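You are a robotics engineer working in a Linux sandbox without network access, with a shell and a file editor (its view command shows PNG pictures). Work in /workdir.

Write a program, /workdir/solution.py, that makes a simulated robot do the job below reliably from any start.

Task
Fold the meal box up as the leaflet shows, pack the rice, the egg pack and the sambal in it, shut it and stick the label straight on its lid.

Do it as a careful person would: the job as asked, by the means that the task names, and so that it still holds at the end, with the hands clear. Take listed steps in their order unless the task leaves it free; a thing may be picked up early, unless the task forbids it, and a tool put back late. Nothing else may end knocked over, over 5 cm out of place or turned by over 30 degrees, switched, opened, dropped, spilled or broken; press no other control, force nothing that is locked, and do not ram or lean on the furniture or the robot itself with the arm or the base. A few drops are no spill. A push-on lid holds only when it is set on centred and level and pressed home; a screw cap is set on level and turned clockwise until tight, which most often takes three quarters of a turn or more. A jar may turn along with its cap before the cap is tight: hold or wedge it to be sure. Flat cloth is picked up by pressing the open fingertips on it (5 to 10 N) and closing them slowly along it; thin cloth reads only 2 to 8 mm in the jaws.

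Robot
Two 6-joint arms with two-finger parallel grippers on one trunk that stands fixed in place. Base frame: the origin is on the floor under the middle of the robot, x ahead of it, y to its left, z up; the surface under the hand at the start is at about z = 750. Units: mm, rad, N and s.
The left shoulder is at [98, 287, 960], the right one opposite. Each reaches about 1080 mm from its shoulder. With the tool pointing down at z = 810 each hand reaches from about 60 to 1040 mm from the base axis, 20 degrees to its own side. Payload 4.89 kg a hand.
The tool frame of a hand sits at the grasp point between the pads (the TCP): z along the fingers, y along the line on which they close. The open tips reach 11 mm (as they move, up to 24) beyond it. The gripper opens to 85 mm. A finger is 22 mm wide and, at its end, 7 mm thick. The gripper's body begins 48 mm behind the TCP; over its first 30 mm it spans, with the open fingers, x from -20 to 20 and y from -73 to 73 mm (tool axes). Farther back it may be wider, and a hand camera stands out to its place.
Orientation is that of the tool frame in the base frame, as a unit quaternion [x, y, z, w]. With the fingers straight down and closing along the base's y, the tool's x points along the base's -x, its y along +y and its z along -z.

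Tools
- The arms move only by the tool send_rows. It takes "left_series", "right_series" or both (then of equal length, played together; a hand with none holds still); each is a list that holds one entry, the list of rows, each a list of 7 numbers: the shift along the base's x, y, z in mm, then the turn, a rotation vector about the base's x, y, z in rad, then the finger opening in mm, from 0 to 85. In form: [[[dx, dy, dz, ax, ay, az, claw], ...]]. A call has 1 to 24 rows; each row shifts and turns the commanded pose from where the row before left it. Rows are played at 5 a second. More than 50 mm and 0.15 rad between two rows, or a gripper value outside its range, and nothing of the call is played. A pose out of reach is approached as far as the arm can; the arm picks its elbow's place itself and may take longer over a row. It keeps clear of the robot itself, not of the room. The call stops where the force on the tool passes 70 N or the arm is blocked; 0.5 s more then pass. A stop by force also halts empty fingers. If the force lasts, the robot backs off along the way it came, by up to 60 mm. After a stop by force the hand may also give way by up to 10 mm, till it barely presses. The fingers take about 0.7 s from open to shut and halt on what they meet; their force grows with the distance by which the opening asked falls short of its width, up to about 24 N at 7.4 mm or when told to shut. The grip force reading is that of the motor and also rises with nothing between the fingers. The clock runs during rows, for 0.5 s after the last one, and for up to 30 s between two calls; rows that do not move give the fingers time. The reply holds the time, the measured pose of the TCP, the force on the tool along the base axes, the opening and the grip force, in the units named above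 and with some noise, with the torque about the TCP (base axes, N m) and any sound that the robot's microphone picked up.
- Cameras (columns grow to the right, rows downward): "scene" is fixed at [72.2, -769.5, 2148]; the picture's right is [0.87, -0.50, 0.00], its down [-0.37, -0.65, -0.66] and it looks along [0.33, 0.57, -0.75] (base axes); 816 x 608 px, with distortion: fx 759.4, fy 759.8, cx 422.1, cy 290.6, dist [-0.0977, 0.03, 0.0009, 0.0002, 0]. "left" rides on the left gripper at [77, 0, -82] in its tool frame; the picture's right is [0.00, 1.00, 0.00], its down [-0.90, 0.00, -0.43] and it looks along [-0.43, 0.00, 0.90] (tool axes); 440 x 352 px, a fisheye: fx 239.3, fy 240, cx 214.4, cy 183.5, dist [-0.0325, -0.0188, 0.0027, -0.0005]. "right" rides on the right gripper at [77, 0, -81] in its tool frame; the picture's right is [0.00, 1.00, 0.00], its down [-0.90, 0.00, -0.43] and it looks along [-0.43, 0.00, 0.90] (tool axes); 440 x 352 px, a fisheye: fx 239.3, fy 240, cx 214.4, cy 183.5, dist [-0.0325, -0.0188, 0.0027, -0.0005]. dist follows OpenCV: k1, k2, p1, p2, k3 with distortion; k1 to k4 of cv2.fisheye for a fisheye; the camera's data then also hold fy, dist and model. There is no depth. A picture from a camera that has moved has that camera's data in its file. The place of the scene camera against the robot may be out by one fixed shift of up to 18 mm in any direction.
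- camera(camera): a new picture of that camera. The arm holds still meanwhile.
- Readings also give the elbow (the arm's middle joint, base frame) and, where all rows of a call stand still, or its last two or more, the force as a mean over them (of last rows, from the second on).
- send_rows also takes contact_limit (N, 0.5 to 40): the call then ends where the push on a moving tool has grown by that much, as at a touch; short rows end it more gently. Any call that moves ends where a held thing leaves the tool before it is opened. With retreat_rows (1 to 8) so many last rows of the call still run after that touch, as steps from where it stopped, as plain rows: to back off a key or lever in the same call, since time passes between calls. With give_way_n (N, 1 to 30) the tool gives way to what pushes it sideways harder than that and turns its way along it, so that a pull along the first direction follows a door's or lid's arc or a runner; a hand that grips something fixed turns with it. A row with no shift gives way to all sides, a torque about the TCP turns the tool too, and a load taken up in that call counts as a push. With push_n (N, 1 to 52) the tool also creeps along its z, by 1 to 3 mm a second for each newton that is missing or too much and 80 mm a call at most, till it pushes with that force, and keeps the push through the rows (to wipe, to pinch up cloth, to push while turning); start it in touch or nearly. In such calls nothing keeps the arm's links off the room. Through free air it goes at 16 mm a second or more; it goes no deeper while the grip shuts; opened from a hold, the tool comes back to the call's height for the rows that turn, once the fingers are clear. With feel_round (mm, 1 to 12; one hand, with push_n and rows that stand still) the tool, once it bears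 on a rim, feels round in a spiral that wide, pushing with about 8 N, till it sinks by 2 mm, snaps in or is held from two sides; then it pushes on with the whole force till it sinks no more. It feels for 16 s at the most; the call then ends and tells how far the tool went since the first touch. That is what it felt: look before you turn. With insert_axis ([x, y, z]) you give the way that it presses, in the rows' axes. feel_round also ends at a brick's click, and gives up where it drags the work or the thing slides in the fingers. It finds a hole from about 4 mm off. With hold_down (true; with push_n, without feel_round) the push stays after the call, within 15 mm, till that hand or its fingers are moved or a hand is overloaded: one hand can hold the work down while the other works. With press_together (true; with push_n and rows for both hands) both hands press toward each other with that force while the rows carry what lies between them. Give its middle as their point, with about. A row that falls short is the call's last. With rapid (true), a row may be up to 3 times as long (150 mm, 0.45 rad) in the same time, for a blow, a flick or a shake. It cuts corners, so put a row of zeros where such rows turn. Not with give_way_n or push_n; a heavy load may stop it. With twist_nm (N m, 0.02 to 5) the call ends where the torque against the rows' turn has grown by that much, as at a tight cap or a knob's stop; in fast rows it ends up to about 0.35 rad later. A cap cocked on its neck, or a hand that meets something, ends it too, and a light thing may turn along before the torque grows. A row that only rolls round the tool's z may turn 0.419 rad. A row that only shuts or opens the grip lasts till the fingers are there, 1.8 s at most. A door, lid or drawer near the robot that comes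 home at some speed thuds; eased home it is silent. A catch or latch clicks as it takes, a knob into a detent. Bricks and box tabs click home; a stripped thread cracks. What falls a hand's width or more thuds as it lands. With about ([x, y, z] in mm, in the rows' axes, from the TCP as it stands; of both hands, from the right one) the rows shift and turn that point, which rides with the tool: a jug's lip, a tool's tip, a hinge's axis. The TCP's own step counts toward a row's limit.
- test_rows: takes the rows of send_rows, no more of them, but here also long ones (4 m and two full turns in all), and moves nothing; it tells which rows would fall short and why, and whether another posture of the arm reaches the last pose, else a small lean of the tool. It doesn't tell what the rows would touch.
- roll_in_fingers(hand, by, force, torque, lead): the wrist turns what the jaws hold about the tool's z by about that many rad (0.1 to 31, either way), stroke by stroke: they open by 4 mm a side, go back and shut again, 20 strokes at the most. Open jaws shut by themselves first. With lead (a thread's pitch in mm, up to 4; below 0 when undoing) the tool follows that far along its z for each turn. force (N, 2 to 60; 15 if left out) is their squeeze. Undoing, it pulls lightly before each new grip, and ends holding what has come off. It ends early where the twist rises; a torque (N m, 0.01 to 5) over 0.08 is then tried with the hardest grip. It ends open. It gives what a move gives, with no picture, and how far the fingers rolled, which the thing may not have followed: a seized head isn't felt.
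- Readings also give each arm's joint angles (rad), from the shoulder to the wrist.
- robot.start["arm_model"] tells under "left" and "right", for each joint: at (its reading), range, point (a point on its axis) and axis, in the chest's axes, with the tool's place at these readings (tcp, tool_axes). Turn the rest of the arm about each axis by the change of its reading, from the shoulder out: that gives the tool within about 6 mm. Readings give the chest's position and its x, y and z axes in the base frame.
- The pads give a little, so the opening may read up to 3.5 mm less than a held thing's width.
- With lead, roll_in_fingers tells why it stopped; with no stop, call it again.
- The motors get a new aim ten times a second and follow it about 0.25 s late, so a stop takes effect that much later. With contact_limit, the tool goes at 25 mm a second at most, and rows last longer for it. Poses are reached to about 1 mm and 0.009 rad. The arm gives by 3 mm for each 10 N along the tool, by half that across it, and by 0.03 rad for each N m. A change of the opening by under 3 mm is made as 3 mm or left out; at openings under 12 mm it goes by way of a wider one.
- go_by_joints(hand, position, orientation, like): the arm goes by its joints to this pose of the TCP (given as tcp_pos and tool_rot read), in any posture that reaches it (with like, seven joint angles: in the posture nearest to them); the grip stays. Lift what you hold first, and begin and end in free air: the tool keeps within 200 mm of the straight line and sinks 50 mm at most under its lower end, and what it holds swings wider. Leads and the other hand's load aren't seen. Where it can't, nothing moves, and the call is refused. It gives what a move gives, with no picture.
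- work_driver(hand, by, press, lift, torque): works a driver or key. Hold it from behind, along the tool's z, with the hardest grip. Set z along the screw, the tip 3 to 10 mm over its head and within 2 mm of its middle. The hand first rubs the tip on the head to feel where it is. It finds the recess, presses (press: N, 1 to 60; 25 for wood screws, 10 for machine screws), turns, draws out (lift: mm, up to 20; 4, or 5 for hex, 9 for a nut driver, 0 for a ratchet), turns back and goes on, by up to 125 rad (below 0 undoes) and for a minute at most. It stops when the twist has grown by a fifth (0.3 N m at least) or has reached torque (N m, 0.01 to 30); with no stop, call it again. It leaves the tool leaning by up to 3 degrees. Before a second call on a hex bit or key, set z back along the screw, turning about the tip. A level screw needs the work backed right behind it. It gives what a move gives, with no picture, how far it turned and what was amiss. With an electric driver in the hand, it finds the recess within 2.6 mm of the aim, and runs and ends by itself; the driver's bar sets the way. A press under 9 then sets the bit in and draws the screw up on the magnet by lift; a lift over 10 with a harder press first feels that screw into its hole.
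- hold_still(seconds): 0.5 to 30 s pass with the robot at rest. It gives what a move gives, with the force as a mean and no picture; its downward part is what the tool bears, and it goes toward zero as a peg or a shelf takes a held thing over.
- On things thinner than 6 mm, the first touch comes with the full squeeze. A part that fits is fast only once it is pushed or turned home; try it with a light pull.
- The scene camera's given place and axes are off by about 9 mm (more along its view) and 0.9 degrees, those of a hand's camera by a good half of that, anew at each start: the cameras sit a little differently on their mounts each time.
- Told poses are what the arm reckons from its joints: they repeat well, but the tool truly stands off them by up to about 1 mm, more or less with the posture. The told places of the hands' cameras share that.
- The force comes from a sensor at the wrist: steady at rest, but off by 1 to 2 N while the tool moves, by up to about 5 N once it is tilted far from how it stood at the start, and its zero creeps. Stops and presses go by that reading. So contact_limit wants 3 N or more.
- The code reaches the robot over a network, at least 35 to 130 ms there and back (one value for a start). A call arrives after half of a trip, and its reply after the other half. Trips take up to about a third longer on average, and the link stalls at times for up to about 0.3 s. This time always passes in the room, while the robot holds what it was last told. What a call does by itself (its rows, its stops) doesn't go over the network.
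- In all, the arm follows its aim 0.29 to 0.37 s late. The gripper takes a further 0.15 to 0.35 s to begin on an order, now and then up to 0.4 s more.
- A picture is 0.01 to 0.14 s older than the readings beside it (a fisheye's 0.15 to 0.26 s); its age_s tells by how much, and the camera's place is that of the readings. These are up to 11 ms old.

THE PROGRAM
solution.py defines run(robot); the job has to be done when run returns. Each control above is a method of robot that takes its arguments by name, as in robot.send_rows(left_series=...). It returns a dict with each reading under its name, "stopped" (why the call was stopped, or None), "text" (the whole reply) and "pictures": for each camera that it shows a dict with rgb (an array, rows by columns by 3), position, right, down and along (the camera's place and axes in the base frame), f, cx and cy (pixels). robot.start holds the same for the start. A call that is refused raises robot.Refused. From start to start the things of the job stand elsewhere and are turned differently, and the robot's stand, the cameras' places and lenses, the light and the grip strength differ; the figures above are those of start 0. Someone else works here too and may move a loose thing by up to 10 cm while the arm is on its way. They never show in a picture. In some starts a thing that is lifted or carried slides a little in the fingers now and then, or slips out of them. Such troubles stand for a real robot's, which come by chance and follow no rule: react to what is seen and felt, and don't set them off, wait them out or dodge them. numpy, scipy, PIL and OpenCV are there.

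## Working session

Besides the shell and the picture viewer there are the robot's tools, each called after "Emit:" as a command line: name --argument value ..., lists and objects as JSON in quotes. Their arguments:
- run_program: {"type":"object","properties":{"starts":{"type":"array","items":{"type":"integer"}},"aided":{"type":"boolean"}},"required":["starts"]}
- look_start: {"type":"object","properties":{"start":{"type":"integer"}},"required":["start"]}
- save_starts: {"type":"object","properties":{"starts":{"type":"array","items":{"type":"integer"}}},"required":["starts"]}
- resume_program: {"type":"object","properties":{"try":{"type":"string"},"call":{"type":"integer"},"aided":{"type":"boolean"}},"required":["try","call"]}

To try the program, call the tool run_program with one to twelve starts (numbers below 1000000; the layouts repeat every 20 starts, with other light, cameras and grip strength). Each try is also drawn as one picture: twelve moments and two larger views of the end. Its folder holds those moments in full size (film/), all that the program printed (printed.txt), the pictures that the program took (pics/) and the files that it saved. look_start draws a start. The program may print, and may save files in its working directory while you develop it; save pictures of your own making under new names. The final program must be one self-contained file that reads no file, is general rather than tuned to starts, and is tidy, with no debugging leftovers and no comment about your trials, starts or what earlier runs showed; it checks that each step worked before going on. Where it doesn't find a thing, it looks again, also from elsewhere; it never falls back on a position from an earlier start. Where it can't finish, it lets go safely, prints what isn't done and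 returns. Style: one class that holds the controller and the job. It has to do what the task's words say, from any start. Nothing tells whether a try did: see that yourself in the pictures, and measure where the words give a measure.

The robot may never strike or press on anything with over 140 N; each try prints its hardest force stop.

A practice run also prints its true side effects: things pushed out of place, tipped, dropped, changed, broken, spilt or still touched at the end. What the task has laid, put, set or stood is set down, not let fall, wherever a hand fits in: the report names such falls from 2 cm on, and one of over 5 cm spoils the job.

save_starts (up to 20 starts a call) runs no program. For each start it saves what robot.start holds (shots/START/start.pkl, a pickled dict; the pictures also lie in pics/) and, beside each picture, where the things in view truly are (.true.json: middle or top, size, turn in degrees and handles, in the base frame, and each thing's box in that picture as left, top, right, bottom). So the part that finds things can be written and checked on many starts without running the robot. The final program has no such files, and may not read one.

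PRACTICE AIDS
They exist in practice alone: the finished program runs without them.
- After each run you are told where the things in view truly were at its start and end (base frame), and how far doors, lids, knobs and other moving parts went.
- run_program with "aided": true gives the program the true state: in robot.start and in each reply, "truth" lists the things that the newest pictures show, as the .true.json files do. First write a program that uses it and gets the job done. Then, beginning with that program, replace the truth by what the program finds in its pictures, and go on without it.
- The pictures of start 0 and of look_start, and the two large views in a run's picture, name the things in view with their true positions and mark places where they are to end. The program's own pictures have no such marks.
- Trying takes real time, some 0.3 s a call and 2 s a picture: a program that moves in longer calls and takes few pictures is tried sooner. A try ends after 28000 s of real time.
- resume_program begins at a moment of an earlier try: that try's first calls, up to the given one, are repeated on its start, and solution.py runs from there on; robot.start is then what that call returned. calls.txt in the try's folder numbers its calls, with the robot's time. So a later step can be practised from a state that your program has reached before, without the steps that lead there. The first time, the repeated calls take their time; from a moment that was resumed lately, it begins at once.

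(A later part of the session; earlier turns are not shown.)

```bash
cd /workdir; sed -n 420,860p job.py
```

```text
            out = abs(z) - size[0] / 2
        means = []
        for area in (out < -1, (out > 2) & (out < 14)):
            total, share = (cv2.filter2D(image, -1, np.float32(area / area.sum()), borderType=cv2.BORDER_CONSTANT)
                            for image in (value, seen))
            means.append(np.where(share > 0.6, total / np.maximum(share, 0.6), np.nan))
        scores.append(np.nan_to_num(means[1] - means[0]))
    best = np.max(scores, 0)
    peaks = np.argwhere((best > darker) & (best == cv2.dilate(best, np.ones((15, 15)))))
    peaks = sorted(map(tuple, peaks), key=lambda k: -best[k])
    return [np.array([*grid[k], turns[np.argmax([score[k] for score in scores])]]) for k in peaks[:6]]


def recognise(views, name, middle, reach, turns=range(0, 180, 6), allowed=lambda pose: True):
    """The pose of a food, or of the label's red band, level with middle and within reach of it; None if unseen."""
    for outside, darker, size, heights, corner, least in (look for key, look in LOOKS.items() if key.startswith(name)):
        edge_points, oblong = partial(silhouette, prism(*size, *heights, corner), ['block']), size[0] > size[1]
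        level = middle + [0, 0, np.mean(heights)]
        for pose in spots(views[0], outside, darker, level, reach, size, turns if oblong else [0]):
            pose[2] = middle[2]
            pose, support, doubt = track(views, outside, edge_points, pose, [10, 10, 0, 8 * oblong], (8, 4, 3))
            if support > least and doubt < 7 and allowed(pose):
                return pose
    return None


class Job:
    """The controller and the job. A step that goes wrong raises RuntimeError and is done again."""

    def __init__(self, robot):
        self.robot, self.state = robot, robot.start
        self.troubles = (RuntimeError, robot.Refused)
        self.aim = {s: self.pose(s) for s in HAND}
        self.grip = {s: self.opening(s) for s in HAND}
        self.mounts = {s: np.zeros(6) for s in HAND}
        self.tints = {s: [] for s in HAND}
        self.views, self.shape, self.packed, self.taken, self.laid, self.clicks = [], {}, {}, set(), set(), 0
        self.box = np.array([520.0, 20.0, TABLE, 0.0])
        self.board = self.feeder = self.feeder_foot = self.nearest_x = None

    # ---------------------------------------------------------------- moving
    @property
    def origin(self):
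        return np.array([*self.box[:2], TABLE])

    @property
    def axes(self):
        return rot('z', self.box[3])

    def read(self, side, what):
        return np.array(self.state[f'{HAND[side]}_{what}'], float)

    def pose(self, side):
        return self.read(side, 'tcp_pos'), Rot.from_quat(self.read(side, 'tool_rot')).as_matrix()

    def opening(self, side):
        return float(np.clip(self.read(side, 'gripper_width'), 0, 85))

    def tip(self, side):
        """The measured place of the fingertips in the box's frame."""
        p, r = self.pose(side)
        return (p + r[:, 2] * tip_length(self.grip[side]) - self.origin) @ self.axes

    def at(self, point, orientation, opening=0.0, across=0.0):
        """The target that puts the fingertips, or a point across from them, at a point of the box's frame."""
        r = self.axes @ orientation
        return self.origin + self.axes @ np.array(point, float) - r @ [0, across, tip_length(opening)], r, opening

    def shifted(self, target, shift):
        return (target[0] + self.axes @ np.array(shift, float), *target[1:])

    def by(self, side, shift, opening=None):
        return self.shifted((*self.aim[side], self.grip[side] if opening is None else opening), shift)

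    def overlook(self, side):
        """The target beside the box from which a hand's camera sees all of it."""
        return self.at([-10, 240 * side, 230], tool(-90 * side, left=15 * side), 85)

    def send(self, rows, **options):
        self.state = self.robot.send_rows(**{HAND[s] + '_series': [r] for s, r in rows.items()}, **options)
        self.clicks += self.state['text'].count('click')
        return self.state['stopped']

    def rows(self, side, way, step, turn):
        """The rows that take a hand through targets (each may name its own step), and the target after each row."""
        (p0, r0), rows, targets = self.aim[side], [], []
        if Rot.from_matrix(way[0][1] @ r0.T).magnitude() > 2.3:
            way = [((p0 + way[0][0]) / 2, DOWN, way[0][2])] + way
        for p, r, opening, *pace in way:
            d, w = p - p0, Rot.from_matrix(r @ r0.T).as_rotvec()
            n = int(max(1, np.ceil(np.linalg.norm(d) / (pace[0] if pace else step)), np.ceil(np.linalg.norm(w) / turn)))
            rows += [[*map(float, d / n), *map(float, w / n), float(opening)]] * n
            targets += [(p0 + d * k / n, Rot.from_rotvec(w * k / n).as_matrix() @ r0, opening) for k in range(1, n + 1)]
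            p0, r0 = p, r
        return rows, targets

    def move(self, ways, step=48.0, turn=0.145, rest=0, patience=20, **options):
        """Takes the hands through their lists of targets; tells whether a touch ended that early."""
        plans = {s: self.rows(s, way, step, turn) for s, way in ways.items()}
        count = max(len(rows) for rows, _ in plans.values()) + rest
        padded = {s: rows + [[0.0] * 6 + rows[-1][6:]] * (count - len(rows)) for s, (rows, _) in plans.items()}
        for first in range(0, count, 24):
            stopped = self.send({s: rows[first:first + 24] for s, rows in padded.items()}, **options)
            row = stopped and re.search(r'row (\d+)', self.state['text'])
            done = first + (int(row[1]) if row else 24)
            remaining = {s: targets[min(done, len(targets)) - 1:] for s, (_, targets) in plans.items()}
            arrived = all([self.settle(s, targets[0], stopped) for s, targets in remaining.items()])
            if stopped and 'left the tool' in stopped and patience:
                return self.move(remaining, rest=rest, patience=patience - 1, **options)
            if stopped and 'as much as was asked' in stopped:
                return True
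            if stopped or not arrived:
                raise RuntimeError(stopped or 'a pose is out of reach')
        return False

    def settle(self, side, target, stopped):
        """Keeps the record of a hand's commanded pose true; tells whether the hand is as near as its load allows."""
        shortfall, load = np.linalg.norm(target[0] - self.pose(side)[0]), np.linalg.norm(self.read(side, 'force'))
        arrived = shortfall < 25 + load / 3
        adrift = not arrived or (shortfall > 2.2 and load < 4)
        self.aim[side], self.grip[side] = self.pose(side) if stopped or adrift else target[:2], target[2]
        return arrived

    def push(self, side, direction, force, rows=8, **options):
        """Lets a hand creep along a direction of the box's frame till it pushes with this force."""
        self.send({side: [[0.0] * 6 + [float(self.grip[side])]] * rows}, push_n=force,
                  insert_axis=[float(x) for x in self.axes @ direction], **options)
        self.aim[side] = self.pose(side)

    def lean_on(self, side, direction, force, zero=0.0):
        """Moves a hand on step by step till it presses with this force; no step is long enough to overshoot it."""
        way = self.axes @ direction
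        stiffness = np.interp(abs(way @ self.aim[side][1][:, 2]), [0, 1], [6.7, 3.8])
        for _ in range(12):
            missing = force + (self.read(side, 'force') - zero) @ way
            if missing < 1 + force / 20:
                return
            self.move({side: [self.by(side, np.multiply(direction, missing / stiffness))]}, step=1.5, rest=2)

    def withdraw(self, side, shift, opening=None):
        self.move({side: [self.by(side, shift, opening)]}, rest=1)
        self.aim[side] = self.pose(side)

    def let_go(self, side):
        self.withdraw(side, [0, 0, 22], min(self.grip[side] + 4, 85) if self.grip[side] else 0)

    def wait(self, seconds):
        self.state = self.robot.hold_still(seconds=seconds)

    def note(self, text):
        pass

    def stand_clear(self):
        """Draws each hand back along its fingers, up and sideways, from wherever a step has left it."""
        for side in sorted(HAND, key=lambda s: -self.tip(s)[2]):
            (p, r), (_, v, z) = self.pose(side), self.tip(side)
            opening = 50 if z > 180 else self.opening(side) + 14 * (1 < self.opening(side) < 20)
            back = self.shifted((p - 60 * r[:, 2], r, opening), [0, 0, 10])
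            up = self.shifted(back, [0, 0, max(130 - z + 60 * r[2, 2], 0)])
            self.aim[side] = p, r
            for way in ([(p, r, opening), back], [up, self.shifted(up, [0, side * max(215 - v * side, 0), 0])]):
                try:
                    self.move({side: way}, step=20, rest=1)
                except self.troubles as trouble:
                    print(f'While drawing back: {trouble}')

    # ---------------------------------------------------------------- looking
    def look(self, *sides):
        """Takes pictures with these hands' cameras, or with both."""
        hands = {s: (*self.pose(s), self.opening(s)) for s in HAND}
        self.views = []
        for side in sides or HAND:
            picture = self.robot.camera(camera=HAND[side])['pictures'][HAND[side]]
            if len(self.tints[side]) < 5:
                self.tints[side].append(table_tint(picture['rgb']))
            give = [0, 0, 0.09 * max(self.read(side, 'force')[2] - 3, 0)]
            picture = dict(picture, position=np.add(picture['position'], give))
            self.views.append(make_view(picture, side, hands, np.median(self.tints[side], 0), self.mounts[side]))
        return self.views

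    def fit(self, views, guess, spread=(15, 15, 0, 5), reaches=(12, 6, 3, 3)):
        """The box's pose near a guess, and the share of its outline that shows there."""
        edge_points = partial(silhouette, fold(self.shape, 6), firm(self.shape))
        return track(views, 'table', edge_points, guess, spread, reaches)[:2]

    def locate(self, reach=120):
        """Finds the box in new pictures; returns how far it is from where it was taken to be, or None if unseen."""
        pose, support = self.fit(self.look(), self.box)
        if support < 0.5:
            for guess in search(self.views, fold(self.shape, 40), self.box, reach)[:2]:
                other = self.fit(self.views, guess)
                if other[1] > max(support + 0.15, 0.45):
                    pose, support = other
        self.note(f'L{support:.2f}')
        if support < 0.33:
            return None
        shift, self.box = np.linalg.norm((pose - self.box) * [1, 1, 0, 2]), pose
        return shift

    def lookouts(self, *sides):
        """Takes the hands to one high place after another."""
        for place in LOOKOUTS:
            self.move({s: [(np.multiply(place, [1, s, 1]), DOWN, 85)] for s in sides}, rest=1)
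            yield place

    def hunt(self, side, name, height):
        """The pose of a thing at about this height over the table, on a hand's half of it."""
        middle = np.array([620, 280 * side, self.box[2] + height])
        for _ in self.lookouts(side):
            pose = recognise(self.look(side), name, middle, 330, allowed=self.outside_box)
            if pose is not None:
                return pose
        raise RuntimeError(f'the {name} is not to be seen')

    def stand_off(self):
        """Takes both hands to their places beside the box, and finds it."""
        for _ in range(3):
            self.move({s: [self.overlook(s)] for s in HAND})
            shift = self.locate()
            if shift is not None and shift < 30:
                return
            if shift is None and all(self.locate(240) is None for _ in self.lookouts(*HAND)):
                break
        raise RuntimeError('the box is not to be seen')

    def gauge(self, panel):
        """Measures a crease's angle in the last pictures; where they leave it open, the expected angle stands."""
        def score(angle):
            rims = fold({**self.shape, panel: angle}, 40)
            return contrast(self.views, rims, self.box, 2) - 0.3 * abs(angle - self.shape.get(panel, 0))

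        self.note(f'G{panel}')
        return max(np.arange(-25, 101, 2.5), key=score)

    def approach(self, hover):
        """Takes the hands to their places over the box, and follows if it has been moved meanwhile."""
        self.move(hover())
        for _ in range(3):
            if (self.locate() or 0) < 8:
                return
            self.move({s: way[-1:] for s, way in hover().items()})
        raise RuntimeError('the box does not stay in its place')

    def hold(self, side, force):
        """Presses the box on the table, and makes sure that it is where the hand expected it."""
        self.push(side, [0, 0, -1], force, hold_down=True)
        self.note('held')
        if (self.locate() or 0) > 16:
            raise RuntimeError('the box has been moved')

    def survey(self):
        """Finds the blank and learns from it how the cameras sit on the hands; finds the board and the feeder."""
        self.look()
        for _ in self.lookouts(*HAND):
            self.box = search(self.look(), fold({}, 40), np.array([520, 20, TABLE, 0]), 240)[0]
            if self.calibrate():
                break
        else:
            raise RuntimeError('the blank is not to be seen')
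        self.nearest_x = self.box[0] - 25
        rice, egg = (self.hunt(LEFT, name, BOARD) for name in ('rice', 'egg pack'))
        self.board = np.array([*(egg + 0.05 * (egg - rice))[:3], egg[3] + 90]), (138, 62)
        label = self.label_pose(self.hunt(RIGHT, 'label', FEEDER))
        self.feeder, self.feeder_foot = ((np.append(placed([ahead, 0, 0], label), label[3]), (half, 60))
                                         for ahead, half in ((25, 71), (41, 55)))
        self.note('surveyed')

    def calibrate(self):
        """Fits the cameras' mounts to their own pads and to the blank; tells whether all pictures agree."""
        views = []
        for side in HAND:
            self.mounts[side][:] = 0
            self.move({-side: [self.at([0, -330 * side, 280], tool(60 * side), 85)]})
            for point, r in (([90, 20, 330], tool(-10 * side)), ([60, 70, 230], tool(-90 * side)),
                             ([30, 150, 130], tool(-75 * side, left=35 * side)), ([-20, 60, 130], tool(0, near=25))):
                self.move({side: [self.at(np.multiply(point, [1, side, 1]), r, 85)]}, rest=1)
                views += self.look(side)
        self.move({s: [self.overlook(s)] for s in HAND})
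        track([pad_view(v) for v in views], 'light', pad_edges, np.zeros(4),
              [0] * 4 + [5, 5, 8, 0, 0, 0] * 2, (24, 12, 6, 3, 3))
        self.box, _ = self.fit(views, self.box, [30, 30, 1, 10] + [0.4, 0.4, 0.8, 0.5, 0.5, 0.5] * 2, (16, 10, 5, 3, 3))
        supports = [self.fit([view], self.box, (8, 8, 0, 3), (3,))[1] for view in views]
        self.note(f'calibrated {np.round(supports, 2).tolist()}')
        return min(supports) > 0.2

    @staticmethod
    def label_pose(band):
        """The pose of the label's middle, turned toward its red band, which lies on the side away from the robot."""
        pose = np.array([*band[:3], band[3] % 180 - 90])
        return np.append(placed([-BAND, 0, 0], pose), pose[3])

    # ---------------------------------------------------------------- making room
    def wing_trouble(self, side):
        """How far a hand lacks room or reach at its wing of the flat lid."""
        room = min(gap(outline(hand, side=side), self.box[None], block)[0]
                   for hand, block in ((WING_FINGER, self.board), (WING_HAND, self.feeder)))
        way = np.linalg.norm(placed([290, 125 * side, 0], self.box)[:2] - np.multiply(SHOULDER, [1, side]))
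        return 3 * max(8 - room, 0) + max(way - 800, 0) / 5

    def turn_blank(self):
        """Pushes the left side flap toward the robot, which swings the lid away from the feeder."""
        start, r = np.array([76, 205, 0]), tool(-90)
        self.approach(lambda: {LEFT: [self.at(start + [0, 0, 110], r)]})
        self.move({LEFT: [self.at(start + [0, 0, 3], r)]}, rest=1)
        self.push(LEFT, [0, 0, -1], 3, rows=6)
        self.move({LEFT: [self.by(LEFT, [-75, 0, 0])]}, step=6, rest=1, push_n=3)
        self.aim[LEFT] = self.pose(LEFT)
        self.move({LEFT: [self.by(LEFT, [8, 0, 3]), self.by(LEFT, [10, 0, 80])]})
        self.stand_off()
        self.note('blank turned')

    def best_place(self, stage, food):
        """The way to a place for the box where the given stage, and if possible the later ones, can be done."""
        grid = np.meshgrid(self.nearest_x + np.arange(0, 171, 10),
                           np.arange(-160, 221, 10), self.box[2], np.arange(-30, 31, 5))
        poses = np.vstack([self.box, np.stack(grid, -1).reshape(-1, 4)])
        x, y, _, turn = poses.T
        cost = (np.maximum(520 - x, 0) / 15) ** 2 + (np.maximum(x - 620, 0) / 30) ** 2
        cost += (np.maximum(abs(y) - 50, 0) / 40) ** 2 + (turn / 7) ** 2
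        cost += np.abs(poses - self.box) @ [0.005, 0.005, 0, 0.02] + 7 * (np.arange(len(poses)) > 0)
        blocks = {LEFT: self.board, RIGHT: self.feeder}

        def crowding(points, block):
            return (np.maximum(24 - gap(points, poses, block), 0) / 3) ** 2

        for name in list(STAGES)[list(STAGES).index(stage):]:
            side, hand, holder, tight = STAGES[name]
            cramp = (np.maximum(195 - np.min([arm_span(side, *pose, poses) for pose in tight], 0), 0) / 5) ** 2
            cost += (1 if name == stage else 0.03) * (cramp + crowding(outline(hand, side=side), blocks[side])
                                                      + crowding(outline(holder, side=-side), blocks[-side]))

        def from_food(poses):
            return np.full(len(poses), np.inf) if food is None else beyond(complex(*food[:2]), poses, (HALF_U, HALF_V))

        cost += (np.maximum(120 - from_food(poses), 0) / 6) ** 2
        flat = [s for s in HAND if self.shape.get(HAND[s] + ' outer', 0) < 80]
        lying = np.vstack([outline(BODY)] + [outline(FLAT_SIDE, side=s) for s in flat])
        cost += crowding(lying, self.board) + crowding(lying, self.feeder_foot)
        for i in np.argsort(cost):
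            if i == 0:
                return []
            for detour in (0, 30, 60, 90):
                half = (self.box + poses[i]) / 2
                half[0] = max(half[0] - detour, self.nearest_x)
                way = np.vstack([np.linspace(self.box, half, 7), np.linspace(half, poses[i], 7)])
                gaps = [gap(lying, way, block) for block in (self.board, self.feeder_foot)] + [from_food(way) - 35]
                if all(g.min() >= min(g[0], 15) - 2 for g in gaps):
                    return [half, poses[i]]

    def make_room(self, stage, food=None):
        """Slides the box by its upright tuck flap to where the hands have room for a stage of the work."""
        r = tool(90, near=-4)
        for _ in range(2):
            places = self.best_place(stage, food)
            if not places:
                return
            ahead = np.interp(self.gauge('back'), [70, 84, 90, 100], [137, 80, 78, 40])
            self.approach(lambda: {RIGHT: [self.at([70, -190, 290], r, 85), self.at([ahead + 5, 0, 290], r, 85)],
                                   LEFT: [self.overlook(LEFT)]})
            self.move({RIGHT: [self.at([ahead, 0, 228], r, 85)]})
            self.move({RIGHT: [self.at([79, 0, 215], r)]}, rest=4)
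            self.note('tuck held')
            self.check_tuck(RIGHT)
            way = []
            for place in places:
                self.box = place
                way.append(self.at([79, 0, 215], r))
            self.move({RIGHT: way, LEFT: [self.overlook(LEFT)]}, step=15, turn=0.06, rest=1)
            self.leave_tuck(RIGHT)
            self.stand_off()
            self.note('slid')
            if np.linalg.norm((self.box - places[-1]) * [1, 1, 0, 2]) < 14:
                return

    def leave_tuck(self, side):
        self.move({side: [self.by(side, [0, 0, 2], 60)]}, rest=1)
        self.move({side: [self.by(side, [3, 0, 65]), self.by(side, [-10, 195 * side, 65])]})

    # ---------------------------------------------------------------- folding
    def catch_edge(self, side, inward, force):
        """Lands the shut fingers beside a flat flap and presses them against its cut edge."""
        zero = self.read(side, 'force')
        if self.move({side: [self.by(side, [0, 0, -7.5])]}, step=0.7, contact_limit=3):
            self.push(side, [0, 0, -1], 4, rows=5)
        else:
            self.move({side: [self.by(side, [0, 0, 3])]})
        self.note('landed')
        self.lean_on(side, inward, force, zero)
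        self.note('edge')

    def lift_edge(self, side, edge, outward, r, opening, force, arc):
        """Presses the outer finger's pad on a flat flap's cut edge and lifts it along an arc; returns that way."""
        start = self.at(edge + 9 * outward + [0, 0, 6.3] + 3.3 * r[:, 2], r, opening,
                        across=np.sign(outward @ r[:, 1]) * (opening / 2 + 3.4))
        self.move({side: [self.shifted(start, [0, 0, 55]), start]}, rest=1)
        self.catch_edge(side, -outward, force)
        way = [self.by(side, shift) for shift in arc]
        self.move({side: way}, step=15, rest=5)
        self.note('lifted')
        return way

    def hold_base(self, side, hover, r):
        """One hand presses the base on the table while the other one waits over its start."""
        lean = tool(-90 * side, left=30 * side)
        self.approach(lambda: {side: [self.at([-22, 70 * side, 110], lean, 30)], -side: [self.at(hover, r)]})
        self.move({side: [self.at([-22, 0, 10], lean, 30)]})
        self.hold(side, 32)

    def hold_flat_side(self, side):
        """Presses a side flap on the table, which leaves the base free."""
        r = tool(-90 * side, left=3 * side)
        self.approach(lambda: {side: [self.at([-25, 225 * side, 110], r, 80)]})
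        self.move({side: [self.at([0, 228 * side, 8], r, 80)]})
        self.hold(side, 28)

    def release(self, holder):
        """Takes the holding hand off the box, and raises both hands."""
        self.let_go(holder)
        self.move({s: [self.by(s, [0, 20 * s, 80])] for s in HAND})

    def behind_lid(self, side, angle, radius=176, sideways=120, lead=0.0):
        """The target that touches the lid's outside when the back wall stands at this angle."""
        lean = np.interp(angle, [30, 70], [10, 0])
        height = radius * sin(angle) - np.interp(angle, [30, 90], [28, 22]) * sin(max(angle, 90))
        x, z = beside(angle, radius, height, lean)
        return self.at([HALF_U + x - lead, sideways * side, z],
                       tool(-90 * side, left=side * np.interp(sideways, [114, 120], [0, 12]), near=-lean))

    def before_front(self, side, angle, lead=0.0):
        """The target that touches the front wall's outside when it stands at this angle."""
        lean = np.interp(angle, [50, 120], [22, 5])
        x, z = beside(angle, WALL, WALL * sin(angle) - 16 * sin(max(angle, 90)), lean)
        return self.at([-HALF_U - x + lead, -50 * side, z], tool(-90 * side, near=lean))

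    def lift_back(self):
        """Lifts the lid by a wing's cut edge: a little, to give the pad a firm seat under the edge, and then far."""
        def arc(angles, shortening):
            points = [chain([WALL, 98 - np.interp(a, *shortening)], [a, min(0.7 * a, 13)]) for a in angles]
            return [[x - WALL - 98, 0, z] for x, z in points]

        for _ in range(3):
```

```bash
cd /workdir; sed -n 860,1416p job.py | head -c 29000
```

```text
        for _ in range(3):
            if min(map(self.wing_trouble, HAND)) > 16:
                self.turn_blank()
        side = min((RIGHT, LEFT), key=self.wing_trouble)
        edge, normal = np.array([231.5, 120 * side, 0]), np.array([0.944, 0.33 * side, 0])
        lift = partial(self.lift_edge, side, edge, normal, tool(-70.7 * side, near=-11), 44)
        self.hold_base(-side, edge + 13 * normal + [0, 0, 110], tool(-70.7 * side))
        lift(11, arc((1, 2.5, 5, 8, 12, 16, 20, 24, 28), ([0], [0])))
        way = lift(6, arc((2.5, 5, 8, 12, 16, 21, 27, 34, 42, 50, 58, 66, 72, 78), ([0, 40, 78], [0, 4, 16])))
        self.shape['back'] = 28
        self.move({side: way[-2:6:-1] + [self.shifted(way[7], [35, 0, 0])]}, step=30)
        self.release(-side)

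    def fold_back(self):
        """Bends the back wall far past upright, so that it springs back to about upright."""
        side = min((RIGHT, LEFT), key=self.wing_trouble)
        back = partial(self.behind_lid, side)
        self.hold_flat_side(-side)
        first = back(22, 176, 114, -6)
        self.move({side: [self.shifted(first, [0, 80 * side, 140]), self.shifted(first, [20, 10 * side, 90]), first]})
        path = [(a, 176, 114, 3) for a in (28, 36, 45, 55, 65, 75, 85, 95, 105, 115)]
        path += [(122, 160, 80), (128, 125, 30), (134, 103, -15), (143, 103, -15), (151, 103, -15), (157, 103, -15)]
        self.shape.update({'back': 85, 'left back ear': -20, 'right back ear': -20})
        self.move({side: [back(*p) for p in path]}, step=25)
        self.wait(4)
        self.note('back held')
        self.move({side: [back(*p) for p in path[::-1][3:11]]}, step=35)
        self.withdraw(side, [15, 70 * side, 0])
        self.release(-side)

    def lift_front(self):
        """Lifts the front wall by its cut edge, so that a finger gets under it afterwards."""
        self.make_room('right ears')
        r = tool(90)
        self.hold_base(LEFT, [-147, -120, 110], r)
        arc = [[75 * (1 - cos(a)), 0, WALL * sin(a)] for a in range(3, 52, 3)]
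        for _ in range(2):
            self.lift_edge(RIGHT, np.array([-133.2, -30, 0]), np.array([-1, 0, 0]), tool(90, near=14), 30, 14, arc)
            if self.read(RIGHT, 'force') @ self.axes[:, 0] < -3:
                break
        self.shape['front'] = 20
        self.withdraw(RIGHT, [-34, 0, -12])
        self.move({RIGHT: [self.at([-147, -120, 90], r)]})
        self.release(LEFT)

    def fold_front(self):
        """Bends the front wall far past upright, so that it springs back to about upright."""
        front = partial(self.before_front, RIGHT)
        self.hold_flat_side(LEFT)
        first = front(19, -10)
        self.move({RIGHT: [self.shifted(first, [10, -170, 130]), self.shifted(first, [0, 0, 70]), first]})
        path = [(19, 3), (26, 3), (33, 3), (41, 2), (50, 1)]
        path += [(a, 0) for a in (60, 70, 80, 90, 100, 110, 120, 131, 141, 150, 158)]
        self.shape.update({'front': 85, 'left front ear': -11, 'right front ear': -11})
        self.move({RIGHT: [front(*p) for p in path]}, step=15)
        self.wait(4)
        self.note('front held')
        self.move({RIGHT: [front(a) for a in (130, 115, 100, 85, 72)]}, step=20)
        self.move({RIGHT: [self.at([-120, 0, 110], tool(90)), self.at([-100, -200, 130], tool(90))]})
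        self.release(LEFT)

    def fold_ears(self, side):
        """Bends the two ears of one side far inward, so that they stay about square to their walls."""
        def ear(end, angle, short=0.0):
            if end > 0:
                r = rot('z', 4 * side) @ tool(0, left=side * np.interp(angle, [0, 110], [47, 55]))
            else:
                r = tool(0, left=side * np.interp(angle, [0, 70], [28, 34]),
                         near=np.interp(angle, [0, 90, 150], [19, 8, -6]))
            along = np.array([-end * sin(angle), side * cos(angle), 0])
            out = np.array([end * cos(angle), side * sin(angle), 0])
            radius, height = np.interp(angle, [0, 90], [44, 37]), np.interp(angle, [60, 130], [14, 19])
            off = CARD / 2 + finger_reach(-out, r) + short
            on_wall = np.array([0, side * 95, height]) + radius * along + off * out
            return self.at([end * HALF_U, 0, 0] + rot('y', 4 * end) @ on_wall, r)

        def clear(point, left, near=0.0):
            return self.at(np.multiply(point, [1, side, 1]), tool(0, left=left * side, near=near))

        self.make_room(HAND[side] + ' ears')
        self.hold_flat_side(-side)
        for name, end, hover, low in ((' back ear', 1, ([108, 185, 110], 25), ([106, 172, 32], 36)),
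                                      (' front ear', -1, ([-112, 142, 90], 26, 16), ([-106, 140, 45], 28, 19))):
            if self.shape[HAND[side] + name] >= 50:
                continue
            self.approach(lambda: {side: [clear(*hover)]})
            if self.move({side: [clear(*low), ear(end, 0, 27 + 5 * end)]}, contact_limit=15):
                raise RuntimeError('the hand meets something beside the box')
            self.note('at ear')
            self.shape[HAND[side] + name] = 86
            self.move({side: [ear(end, a) for a in (0, 15, 30, 45, 60, 75, 90, 105, 120, 134, 146, 154)]}, step=14)
            self.wait(3)
            self.note('ear held')
            last = ear(end, 70)
            self.move({side: [ear(end, a) for a in (130, 110, 90)]
                       + [last, self.shifted(last, [-5 * end, 18 * side, 25]), clear([-25, 150, 100], 26, 5)]}, step=30)
        self.shape.update(front=78, back=78)
        self.release(-side)

    def stand_walls(self):
        """Pushes the front and back walls upright, so that the ears lie low enough for a side to roll over them."""
        front, back = partial(self.before_front, LEFT), partial(self.behind_lid, LEFT)
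        self.hold_flat_side(RIGHT)
        first = front(70, -8)
        self.move({LEFT: [self.shifted(first, [-15, 170, 70]), self.shifted(first, [-5, 0, 50]), first]})
        self.move({LEFT: [front(a) for a in (78, 85, 91)]}, rest=4)
        self.note('front stood')
        last, first = front(72), back(70, lead=-10)
        self.move({LEFT: [front(82), last, self.shifted(last, [0, 0, 50]),
                          self.shifted(last, [0, 250, 90]), self.shifted(first, [0, 90, 10]), first]})
        self.move({LEFT: [back(a) for a in (76, 82, 87, 92)]}, rest=4)
        self.note('back stood')
        self.move({LEFT: [back(a) for a in (87, 81, 74)] + [self.shifted(back(74), [0, 90, 0])]})
        self.shape.update(front=86, back=86)
        self.release(RIGHT)

    def roll_side(self, side):
        """Folds a side flap's end over, raises it over the ears and presses its tabs into the base."""
        def fingertip(s, z, lean, opening, finger):
            r = tool(0, left=lean * side, near=np.interp(lean, [10, 35], [4, 0]))
            return self.at(np.array([0, side * s, z]) + 3.3 * r[:, 2], r,
                           opening, across=finger * side * (opening / 2 + 3.5))

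        def pusher(slope, lead=0.0):
            s, z = np.add(chain([WALL, 6.9], [0, slope / 5]), beside(slope, 69.3, 69.3 * sin(slope) - 22, 22))
            return self.at([0, side * (HALF_V + s - lead), max(z, 5)], tool(0, left=22 * side))

        def roller(slope, lean, opening):
            return fingertip(175 + 51 * cos(slope) + 7 * sin(slope),
                             7 + 51 * sin(slope) - 7 * cos(slope), lean, opening, -1)

        def lifter(angle, radius, off, lean, opening=50):
            return fingertip(HALF_V + radius * cos(angle) + off * sin(angle),
                             CARD / 2 + radius * sin(angle) - off * cos(angle), lean, opening, 1)

        def astride(z, opening):
            return self.at([0, side * (99.7 - max(opening, 9.5) / 2), z], tool(0, near=15), opening)

        outer, top, inner = (f'{HAND[side]} {part}' for part in ('outer', 'top', 'inner'))
        self.make_room(HAND[side] + ' side')
        start, r = np.array([0, side * 261.5, 3]), tool(45 * side, left=-8 * side, near=5)
        self.approach(lambda: {-side: [self.at([-25, -150 * side, 150], r), self.at([-15, -40 * side, 120], r)],
                               side: [self.at(start + [0, 0, 127], tool())]})
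        self.move({-side: [self.at([-3, -28 * side, 6], r)]})
        self.hold(-side, 28)
        if self.shape.get(outer, 0) < 25:
            if self.shape.get(inner, 0) < 8:
                self.move({side: [self.at(start, tool())]}, rest=1)
                self.catch_edge(side, [0, -side, 0], 15)
                self.move({side: [self.by(side, [0, -side * 77 * (1 - cos(a)), 75 * sin(a)])
                                  for a in (2, *range(5, 58, 4))]})
                self.note('side lift')
                self.withdraw(side, [0, 42 * side, -10])
                self.look(side)
                self.shape[inner] = 20
                self.check({inner: 8})
            self.move({side: [pusher(20, -12)]})
            self.move({side: [pusher(a) for a in (20, 28, 38, 50)]
                       + [roller(*p) for p in ((62, 22, 24), (72, 22, 24), (85, 25, 24),
                                               (100, 29, 30), (115, 35, 38), (130, 40, 46))]
                       + [lifter(0, 86, -3.5, 40), lifter(0, 82, -1.9, 40), lifter(0, 78.5, -1.9, 40)]}, step=14)
            self.note('rolled over')
            self.clicks = 0
            way = [lifter(*p) for p in ((3, 78, -1, 40), (7, 77.5, 0.5, 42), (12, 76.5, 2.5, 45),
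                                        (20, 74, 4.6, 48), (32, 71, 4.6, 50))]
        else:
            way = [lifter(30, 115, 4.6, 50, 80), lifter(32, 70, 4.6, 50, 80)]
        self.shape.update({outer: 50, top: 25, inner: 78})
        way += [lifter(angle, radius, 4.6, lean)
                for angle, radius, lean in ((45, 68, 48), (60, 65, 42), (74, 62, 32), (86, 58, 18), (88, 52, 8))]
        self.move({side: way + [astride(45, 48)]}, step=14)
        self.note('raised')
        self.let_go(-side)
        self.move({-side: [self.by(-side, [-10, -20 * side, 90]), self.by(-side, [-30, -150 * side, 140])]})
        way = [astride(*p) for p in ((39, 42), (33, 36), (29, 31), (26, 26), (23, 21),
                                     (21, 16), (19, 12), (17, 8), (14, 8), (11, 8))]
        for _ in range(3):
            if self.clicks < 2:
                self.press_tabs(side, way)
                way = way[-3:-8:-1] + way[-6:]
        if not self.clicks:
            raise RuntimeError('the tabs do not click home')
        self.shape.update({f'{HAND[side]} {part}': 90 for part in LOCKED}, front=88.5, back=90)
        self.withdraw(side, [0, 0, 22], 50)
        self.move({side: [self.by(side, [-10, 0, 80])]})

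    def press_tabs(self, side, way):
        """Squeezes a rolled side wall together and presses it down, harder if its two tabs have not clicked."""
        self.move({side: way}, rest=2)
        self.note('down')
        self.lean_on(side, [0, 0, -1], 56)
        if self.clicks < 2:
            self.lean_on(side, [0, 0, -1], 64)
        self.wait(1)
        self.note('pressed')

    # ---------------------------------------------------------------- packing
    def outside_box(self, pose, margin=12.0):
        return beyond(complex(*pose[:2]), self.box, (HALF_U, HALF_V)) > margin

    def look_into_box(self, name):
        """Tells whether a food shows in the box, and keeps its place there."""
        def apart(pose):
            others = [placed(place, self.box) for other, place in self.packed.items() if other != name]
            return not self.outside_box(pose, 0) and all(np.hypot(*(pose[:2] - other[:2])) > 38 for other in others)

        self.move({LEFT: [self.at([-25, 0, 230], tool(), 85)]})
        self.locate()
        pose = recognise(self.views[:1], name, self.box[:3] + [0, 0, CARD], 130, allowed=apart)
        if pose is not None:
            self.packed[name] = (pose[:3] - self.origin) @ self.axes
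        return pose is not None

    def pack(self, name):
        """Takes a food from wherever it lies and sets it down in its place in the box."""
        width, near, u, side = FOOD[name]

        def holding(foot, axes, opening, back=0.0):
            r = axes @ tool(near=near)
            return foot + axes @ [0, 0, 7] - r[:, 2] * (tip_length(width) + back), r, opening

        def grasp(pose, height=0.0, opening=width + 18):
            turn = pose[3] if side else self.board[0][3]
            return holding(pose[:3] + [0, 0, height + TABLE - self.box[2]], rot('z', (turn + 100) % 180 - 100), opening)

        def inside(opening, shift=(0, 0, 0), back=0.0):
            foot = self.origin + self.axes @ np.add([u, v, CARD + 1 + width / 2 * sin(tilt)], shift)
            return holding(foot, self.axes @ rot('x', tilt * side), opening, back)

        if name in self.taken and self.look_into_box(name):
            return
        if name in self.laid and not self.attempt(name, partial(self.hunt, LEFT, name, BOARD)):
            print(f'The {name} was set down in the box and shows nowhere else.')
            return
        food = self.hunt(LEFT, name, BOARD)
        self.make_room('packing', food)
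        self.move({LEFT: [grasp(food, 190, 85)]})
        for height in (70, 30):
            food[2] = self.box[2] + BOARD * (beyond(complex(*food[:2]), *self.board) < 0)
            self.move({LEFT: [grasp(food, height)]}, rest=1)
            before, food = food, recognise(self.look(LEFT), name, food[:3], 150, allowed=self.outside_box)
            self.note(f'F{name}')
            if food is None or np.linalg.norm((food - before)[:2]) > height / 3:
                raise RuntimeError(f'the {name} has been moved')
        if self.move({LEFT: [grasp(food, 20), grasp(food)]}, rest=1, contact_limit=4):
            raise RuntimeError(f'a finger meets something beside the {name}')
        self.note('at ' + name)
        self.move({LEFT: [grasp(food, opening=0)]}, rest=1)
        self.note('gripped')
        self.taken.add(name)
        tilt = 22 * abs(side)
        v = side * (31 + width / 2 * cos(tilt)) if side else -6
        try:
            self.check_grip(name)
            beside_box = [inside(0, [-25 - u, 230 - v, z]) for z in (45, 100)]
            self.move({LEFT: [self.by(LEFT, [0, 0, 40])] + beside_box}, step=30)
            self.check_grip(name)
            self.locate()
            self.move({LEFT: [inside(0, [-25 - u, 90 - v, 100]), inside(0, [-10, -12 * side, 100])]}, step=30)
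            self.check_grip(name)
            for attempt, shift in enumerate(((0, 0), (-4 if side else -1.5, 4), (0, -8))):
                if attempt:
                    self.move({LEFT: [self.by(LEFT, [0, 0, 10])]})
                u, v = u + shift[0], v + shift[1]
                above = inside(0, [-3 * abs(side), -10 * side, 15 if side else 27])
                self.move({LEFT: [above, (*inside(0), 4)]}, rest=1, contact_limit=6)
                self.note('placed')
                if self.pose(LEFT)[0][2] < inside(0)[0][2] + 8:
                    break
            if self.tip(LEFT)[2] > 50:
                raise RuntimeError(f'the {name} does not go into the box')
        except self.troubles:
            self.put_back(grasp(food, opening=0), width)
            raise
        self.laid.add(name)
        self.withdraw(LEFT, [0, 0, 0], width + 6)
        self.move({LEFT: [(*inside(width + 6, back=30), 10), inside(width + 6, [-20, 0, 95], 30),
                          self.at([-40, 0, 190], tool(), 85)]})
        self.note('packed')
        if not self.look_into_box(name):
            raise RuntimeError(f'the {name} does not show in the box')

    def check_grip(self, name):
        if abs(self.opening(LEFT) + 1 - FOOD[name][0]) > 5:
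            raise RuntimeError(f'the {name} is not held well')

    def put_back(self, grasp, width):
        """Sets down what the left hand may still hold where it was taken from."""
        if self.opening(LEFT) > 15:
            if np.linalg.norm(self.pose(LEFT)[0] - grasp[0]) > 20:
                self.move({LEFT: [self.by(LEFT, [0, 0, max(120 - self.tip(LEFT)[2], 0)]),
                                  self.shifted(grasp, [0, 0, 110])]})
                self.move({LEFT: [grasp]}, contact_limit=5)
            self.move({LEFT: [self.by(LEFT, [0, 0, 0], min(max(self.opening(LEFT), width) + 15, 85))]}, rest=1)

    # ---------------------------------------------------------------- shutting
    def take_tuck(self, side):
        """Pinches the upright tuck flap and holds the box down by it."""
        r = tool(-90 * side, near=-2)
        self.approach(lambda: {side: [self.at([50, 190 * side, 290], r, 85), self.at([68, 0, 290], r, 85)]})
        self.move({side: [self.at([65, 0, 232], r, 85)]})
        self.move({side: [self.by(side, [0, 0, 0], 0)]}, rest=1)
        self.hold(side, 8)
        self.check_tuck(side)

    def check_tuck(self, side):
        if self.opening(side) < 1.2:
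            raise RuntimeError('the tuck flap is not between the fingers')

    def hold_right_wall(self):
        r = tool(90, left=-18)
        self.approach(lambda: {RIGHT: [self.at([0, -150, 130], r, 40)]})
        self.move({RIGHT: [self.at([0, -103, 82], r, 40)]})
        self.hold(RIGHT, 20)

    def fold_wing(self, side):
        """Bends one of the lid's wings far inward while the other hand holds the lid."""
        r = rot('z', 4 * side) @ tool(0, left=side * 60)

        def wing(angle, short=0.0):
            along = np.array([-sin(angle), side * cos(angle), 0])
            out = np.array([cos(angle), side * sin(angle), 0])
            radius = np.interp(angle, [0, 90], [48, 42])
            off = CARD / 2 + finger_reach(-out, r) + short
            return self.at([63, side * 86.9, 135] + radius * along + off * out, r)

        self.take_tuck(-side)
        first = wing(0, 15)
        self.move({side: [self.shifted(first, [-60, 110 * side, 50]), self.shifted(first, [0, 60 * side, 20]), first]})
        self.shape[HAND[side] + ' wing'] = 86
        self.move({side: [wing(a) for a in (0, 15, 30, 45, 60, 75, 90, 105, 120, 134, 144, 150)]}, step=14)
        self.note('wing')
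        self.wait(3)
        away = self.shifted(wing(70), [-20, 70 * side, 20])
        self.move({side: [wing(a) for a in (130, 110, 90, 70)] + [away]}, step=30)
        self.leave_tuck(-side)

    def fold_tuck(self):
        """Turns the pinched tuck flap about its crease."""
        def turned(angle, back=0.0, opening=0):
            turn = self.axes @ rot('y', -angle) @ self.axes.T
            return crease + self.axes @ [angle / 8, 0, 0] + turn @ (p - crease - back * r[:, 2]), turn @ r, opening

        self.hold_right_wall()
        self.take_tuck(LEFT)
        p, r = self.pose(LEFT)
        crease = self.origin + self.axes @ [self.tip(LEFT)[0], 0, 190]
        self.shape['tuck'] = 46
        self.move({LEFT: [turned(a) for a in range(8, 81, 8)]})
        self.note('tuck')
        self.wait(3)
        self.check_tuck(LEFT)
        self.move({LEFT: [turned(a) for a in (72, 64, 56, 48)]})
        self.move({LEFT: [turned(48, 0, 40)]}, rest=1)
        self.move({LEFT: [turned(48, 55, 40), self.at([0, 190, 280], tool(-90), 85)]})
        self.let_go(RIGHT)

    def shut_lid(self):
        """Pulls the tuck flap down, brings the lid over with the flap bent in, and presses it home."""
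        def contacts(lid, tuck, along_lid, along_tuck):
            """Where the fingertips touch the outsides of the lid and of the tuck flap, in the side view."""
            crease = np.array([HALF_U - 117.5 * sin(lid), 74.3 + 117.5 * cos(lid)])
            a = lid + tuck
            return (crease + along_lid * np.array([sin(lid), -cos(lid)]) + 4.6 * np.array([cos(lid), sin(lid)]),
                    crease + along_tuck * np.array([-sin(a), cos(a)]) + 4.6 * np.array([cos(a), sin(a)]))

        def jaws(point, near, opening, finger):
            r = tool(-90, near=near)
            return self.at(np.array([point[0], 15, point[1]]) + 3.3 * r[:, 2],
                           r, opening, across=finger * (opening / 2 + 3.3))

        def astride(lid, tuck):
            back, front = contacts(lid, tuck, 30 + (lid > 4) * lid / 7, 45 - (lid > 4) * lid / 20)
            d = back - front
            return jaws(back, np.degrees(np.arctan2(d[1], d[0])), np.hypot(*d) - 6.6, 1)

        self.hold_right_wall()
        over = self.shifted(jaws(contacts(0, 44, 0, 50)[1], 0, 50, -1), [0, 0, 25])
        self.approach(lambda: {LEFT: [self.at([30, 190, 280], tool(-90), 50), self.shifted(over, [0, 0, 20])]})
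        self.shape.update(lid=55, tuck=65)
        pull = [jaws(contacts(lid, tuck, 0, 49)[1], 0, 50, -1) for lid, tuck in ((0, 46), (4, 58), (7, 70), (7, 82))]
        bend = [jaws(contacts(lid, tuck, 0, 47)[1], -5, 48, -1) for lid, tuck in ((6, 93), (4, 104))]
        swing = [astride(lid, 116) for lid in range(10, 65, 6)]
        close = [jaws(contacts(lid, 0, along, 0)[0], near, 42, 1)
                 for lid, along, near in ((67, 30, 20), (71, 24, 12), (77, 24, 5), (84, 25, 0), (90, 26, 0))]
        for way in ([over] + pull, bend + [astride(4, 116)], swing, close):
            self.move({LEFT: way}, step=14)
            self.note('lid')
        for force in (10, 22):
            self.push(LEFT, [0, 0, -1], force, rows=10)
            self.note('lid pressed')
            if self.tip(LEFT)[2] < LID_TOP - 1:
                self.shape.update({'lid': 91, 'tuck': 90, 'left wing': 90, 'right wing': 90})
                break
        self.withdraw(LEFT, [0, 0, 60])
        self.let_go(RIGHT)

    # ---------------------------------------------------------------- labelling
    def see_label(self, views, label):
        band = recognise(views, 'label', placed([BAND, 0, 0], label), 160)
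        if band is None:
            raise RuntimeError('the label has been moved')
        return self.label_pose(band)

    def peel_label(self):
        """Scoops up the label's free third, which bends 15 mm before its middle, and peels from the right corner."""
        def over(point, r, opening=85):
            return placed(point, label) + [0, 0, TABLE - self.box[2]], rot('z', label[3]) @ r, opening

        def pinch(shift=(0, 0, 0), opening=0, roll=0.0):
            r = rot('x', -roll) @ tool(90, near=28)
            corner = np.add([-15.3, 40 - 75 * cos(roll), 75 * sin(roll)], shift)
            return over(corner - r[:, 2] * (PINCH - opening / 7 + tip_length(0)), r, opening)

        label, views = self.label_pose(self.hunt(RIGHT, 'label', FEEDER)), []
        for point, r in (([10, 0, 110], tool()), ([0, -20, 70], tool(70, near=10))):
            self.move({RIGHT: [over(point, r)]}, rest=1)
            views = self.look(RIGHT) + views
            label = self.see_label(views, label)
        self.note('Flabel')
        self.move({RIGHT: [pinch((-20, 0, 35), 36)]}, rest=1)
        if np.linalg.norm(self.see_label(self.look(RIGHT), label) - label) > 9:
            raise RuntimeError('the label has been moved')
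        self.move({RIGHT: [pinch((-20, 0, -16), 36), (*pinch((-2.5, 0, -16), 36), 7), (*pinch(opening=36), 5)]}, rest=1)
        self.note('scooped')
        self.move({RIGHT: [pinch(opening=16)]})
        self.move({RIGHT: [pinch()]}, rest=2)
        self.note('pinched')
        self.taken.add('label')
        for most in (6, 10):
            self.move({RIGHT: [pinch(roll=a) for a in np.linspace(0, most, 9)]}, rest=1)
            self.note('twisted')
            if not self.move({RIGHT: [pinch((4, 0, 25))]}, step=3, contact_limit=7):
                self.move({RIGHT: [pinch((20, 0, 105))]}, step=20)
                self.note('peeled')
                return
        self.move({RIGHT: [pinch(), pinch(opening=20)]}, rest=2)
        raise RuntimeError('the label does not come off the feeder')

    def band_on_lid(self, name, height):
        """How far the label's red band shows from its place on the lid (ahead, left, turn); None if unseen."""
        place = placed([BAND, LABEL_V, height], self.box)
        band = recognise(self.views[:1], name, place, 75, self.box[3] + np.arange(66, 115, 6))
        return None if band is None else np.append(((band[:3] - place) @ self.axes)[:2], band[3] - self.box[3] - 90)

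    def label_shows(self):
        """Tells whether the label lies on the lid, and prints how well."""
        self.move({LEFT: [self.by(LEFT, [0, 0, 40]), self.at([20, LABEL_V, 190], tool(), 85)]}, rest=1)
        self.locate()
        off = self.band_on_lid('label', LID_TOP)
        self.note(f'labelled {off}')
        if off is not None:
            print(f'The label lies {np.hypot(*off[:2]):.0f} mm and {abs(off[2]):.1f} degrees from its place.')
        return off is not None

    def stick_label(self):
        """Sets the label's far edge on the lid, lays it down from there and presses it on."""
        def pinch(slope, opening=0, shift=(0, 0, 0)):
            r, turn = tool(90, near=90 - LAY), rot('z', 2 - error[2])
            corner = np.add([46 - 61.3 * cos(slope), -35, 61.3 * sin(slope)], shift) - PINCH * r[:, 2]
            band = [BAND - 1 - error[0], LABEL_V + 1 - error[1], LID_TOP]
            p, r, _ = self.at(band + turn @ (corner - [BAND, 0, 0]), turn @ r)
            return p, r, opening

        if 'label' in self.taken and self.label_shows():
            return
        self.peel_label()
        r, error = tool(-90, left=15), np.zeros(3)
        self.move({RIGHT: [pinch(LAY, shift=(0, -60, 60))]})
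        self.approach(lambda: {RIGHT: [pinch(LAY, shift=(0, 0, 25))], LEFT: [self.at([50, 20, 190], r, 85)]})
        hanging = self.band_on_lid('hanging label', LID_TOP + 18)
        self.note(f'over lid {hanging}')
        if hanging is not None:
            error = np.clip((hanging - HANGING) * [1, 0.5, 1], [-10, -5, -6], [10, 5, 6])
        self.move({RIGHT: [pinch(LAY, shift=(0, 0, 25))]}, rest=1)
        self.note(f"corrected {error}")
        self.move({RIGHT: [pinch(a) for a in (LAY, 30, 25, 20, 15, 10, 5, 1)]}, step=4, rest=1)
        self.note('laid')
        self.move({LEFT: [self.at([15, LABEL_V, LID_TOP + 30], r, 24), self.at([15, LABEL_V, LID_TOP + 3], r, 24)]})
        self.push(LEFT, [0, 0, -1], 8, hold_down=True)
        self.move({RIGHT: [pinch(1, 8)]}, rest=2)
        self.move({RIGHT: [pinch(1, 8, (-25, 0, 10))]}, step=3)
        self.note('out')
        self.move({RIGHT: [self.by(RIGHT, [-12, 0, 25]), self.overlook(RIGHT)]})
        self.withdraw(LEFT, [0, 0, 15])
        for u in (30, 0, -30):
            for opening in (0, 60):
                down = [self.at([u, LABEL_V, LID_TOP + z], tool(), opening) for z in (12, 2)]
                self.move({LEFT: [self.by(LEFT, [0, 0, 8])] + down})
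                self.push(LEFT, [0, 0, -1], 8, rows=6)
        if not self.label_shows():
            raise RuntimeError('the label does not show on the lid')

    # ---------------------------------------------------------------- the job
    def check(self, least):
        """Fails unless each of these creases has been bent at least that far, and the last pictures show it so."""
        angles = {panel: min(self.gauge(panel), self.shape.get(panel, 0)) for panel in least}
        short = {panel: angle for panel, angle in angles.items() if angle < least[panel]}
        self.shape.update(short)
        if short:
            raise RuntimeError(', '.join(f'the {panel} stands at {a:.0f} degrees' for panel, a in short.items()))

    def attempt(self, name, *actions):
        """Tells whether the actions ran to their end."""
        try:
            for action in actions:
                action()
        except self.troubles as trouble:
            print(f'Trouble ({name}): {trouble}')
            self.note('aborted ' + str(trouble))
            return False
        return True

    def ensure(self, name, step, least):
        """Does a step till it has worked, four times at the most; tells whether it has."""
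        for _ in range(4):
            finished = self.attempt(name, step)
            if not finished:
                self.stand_clear()
            if self.attempt(name, self.stand_off, partial(self.check, least)) and (finished or least):
                self.note('done ' + name)
                return True
        return False

    def steps(self):
        """Name, action, and the least angles of the creases afterwards."""
        yield 'find the things', self.survey, {}
        yield 'lift the back wall', self.lift_back, {'back': 18}
        yield 'fold the back wall', self.fold_back, {'back': 72}
        yield 'lift the front wall', self.lift_front, {'front': 8}
        yield 'fold the front wall', self.fold_front, {'front': 70}
        for side in (RIGHT, LEFT):
            ears = {f'{HAND[side]} {end} ear': 50 for end in ('back', 'front')}
            yield f'fold the {HAND[side]} ears', partial(self.fold_ears, side), ears
        yield 'stand the walls upright', self.stand_walls, {'front': 79, 'back': 80}
        for side in HAND:
            yield f'lock the {HAND[side]} wall
```

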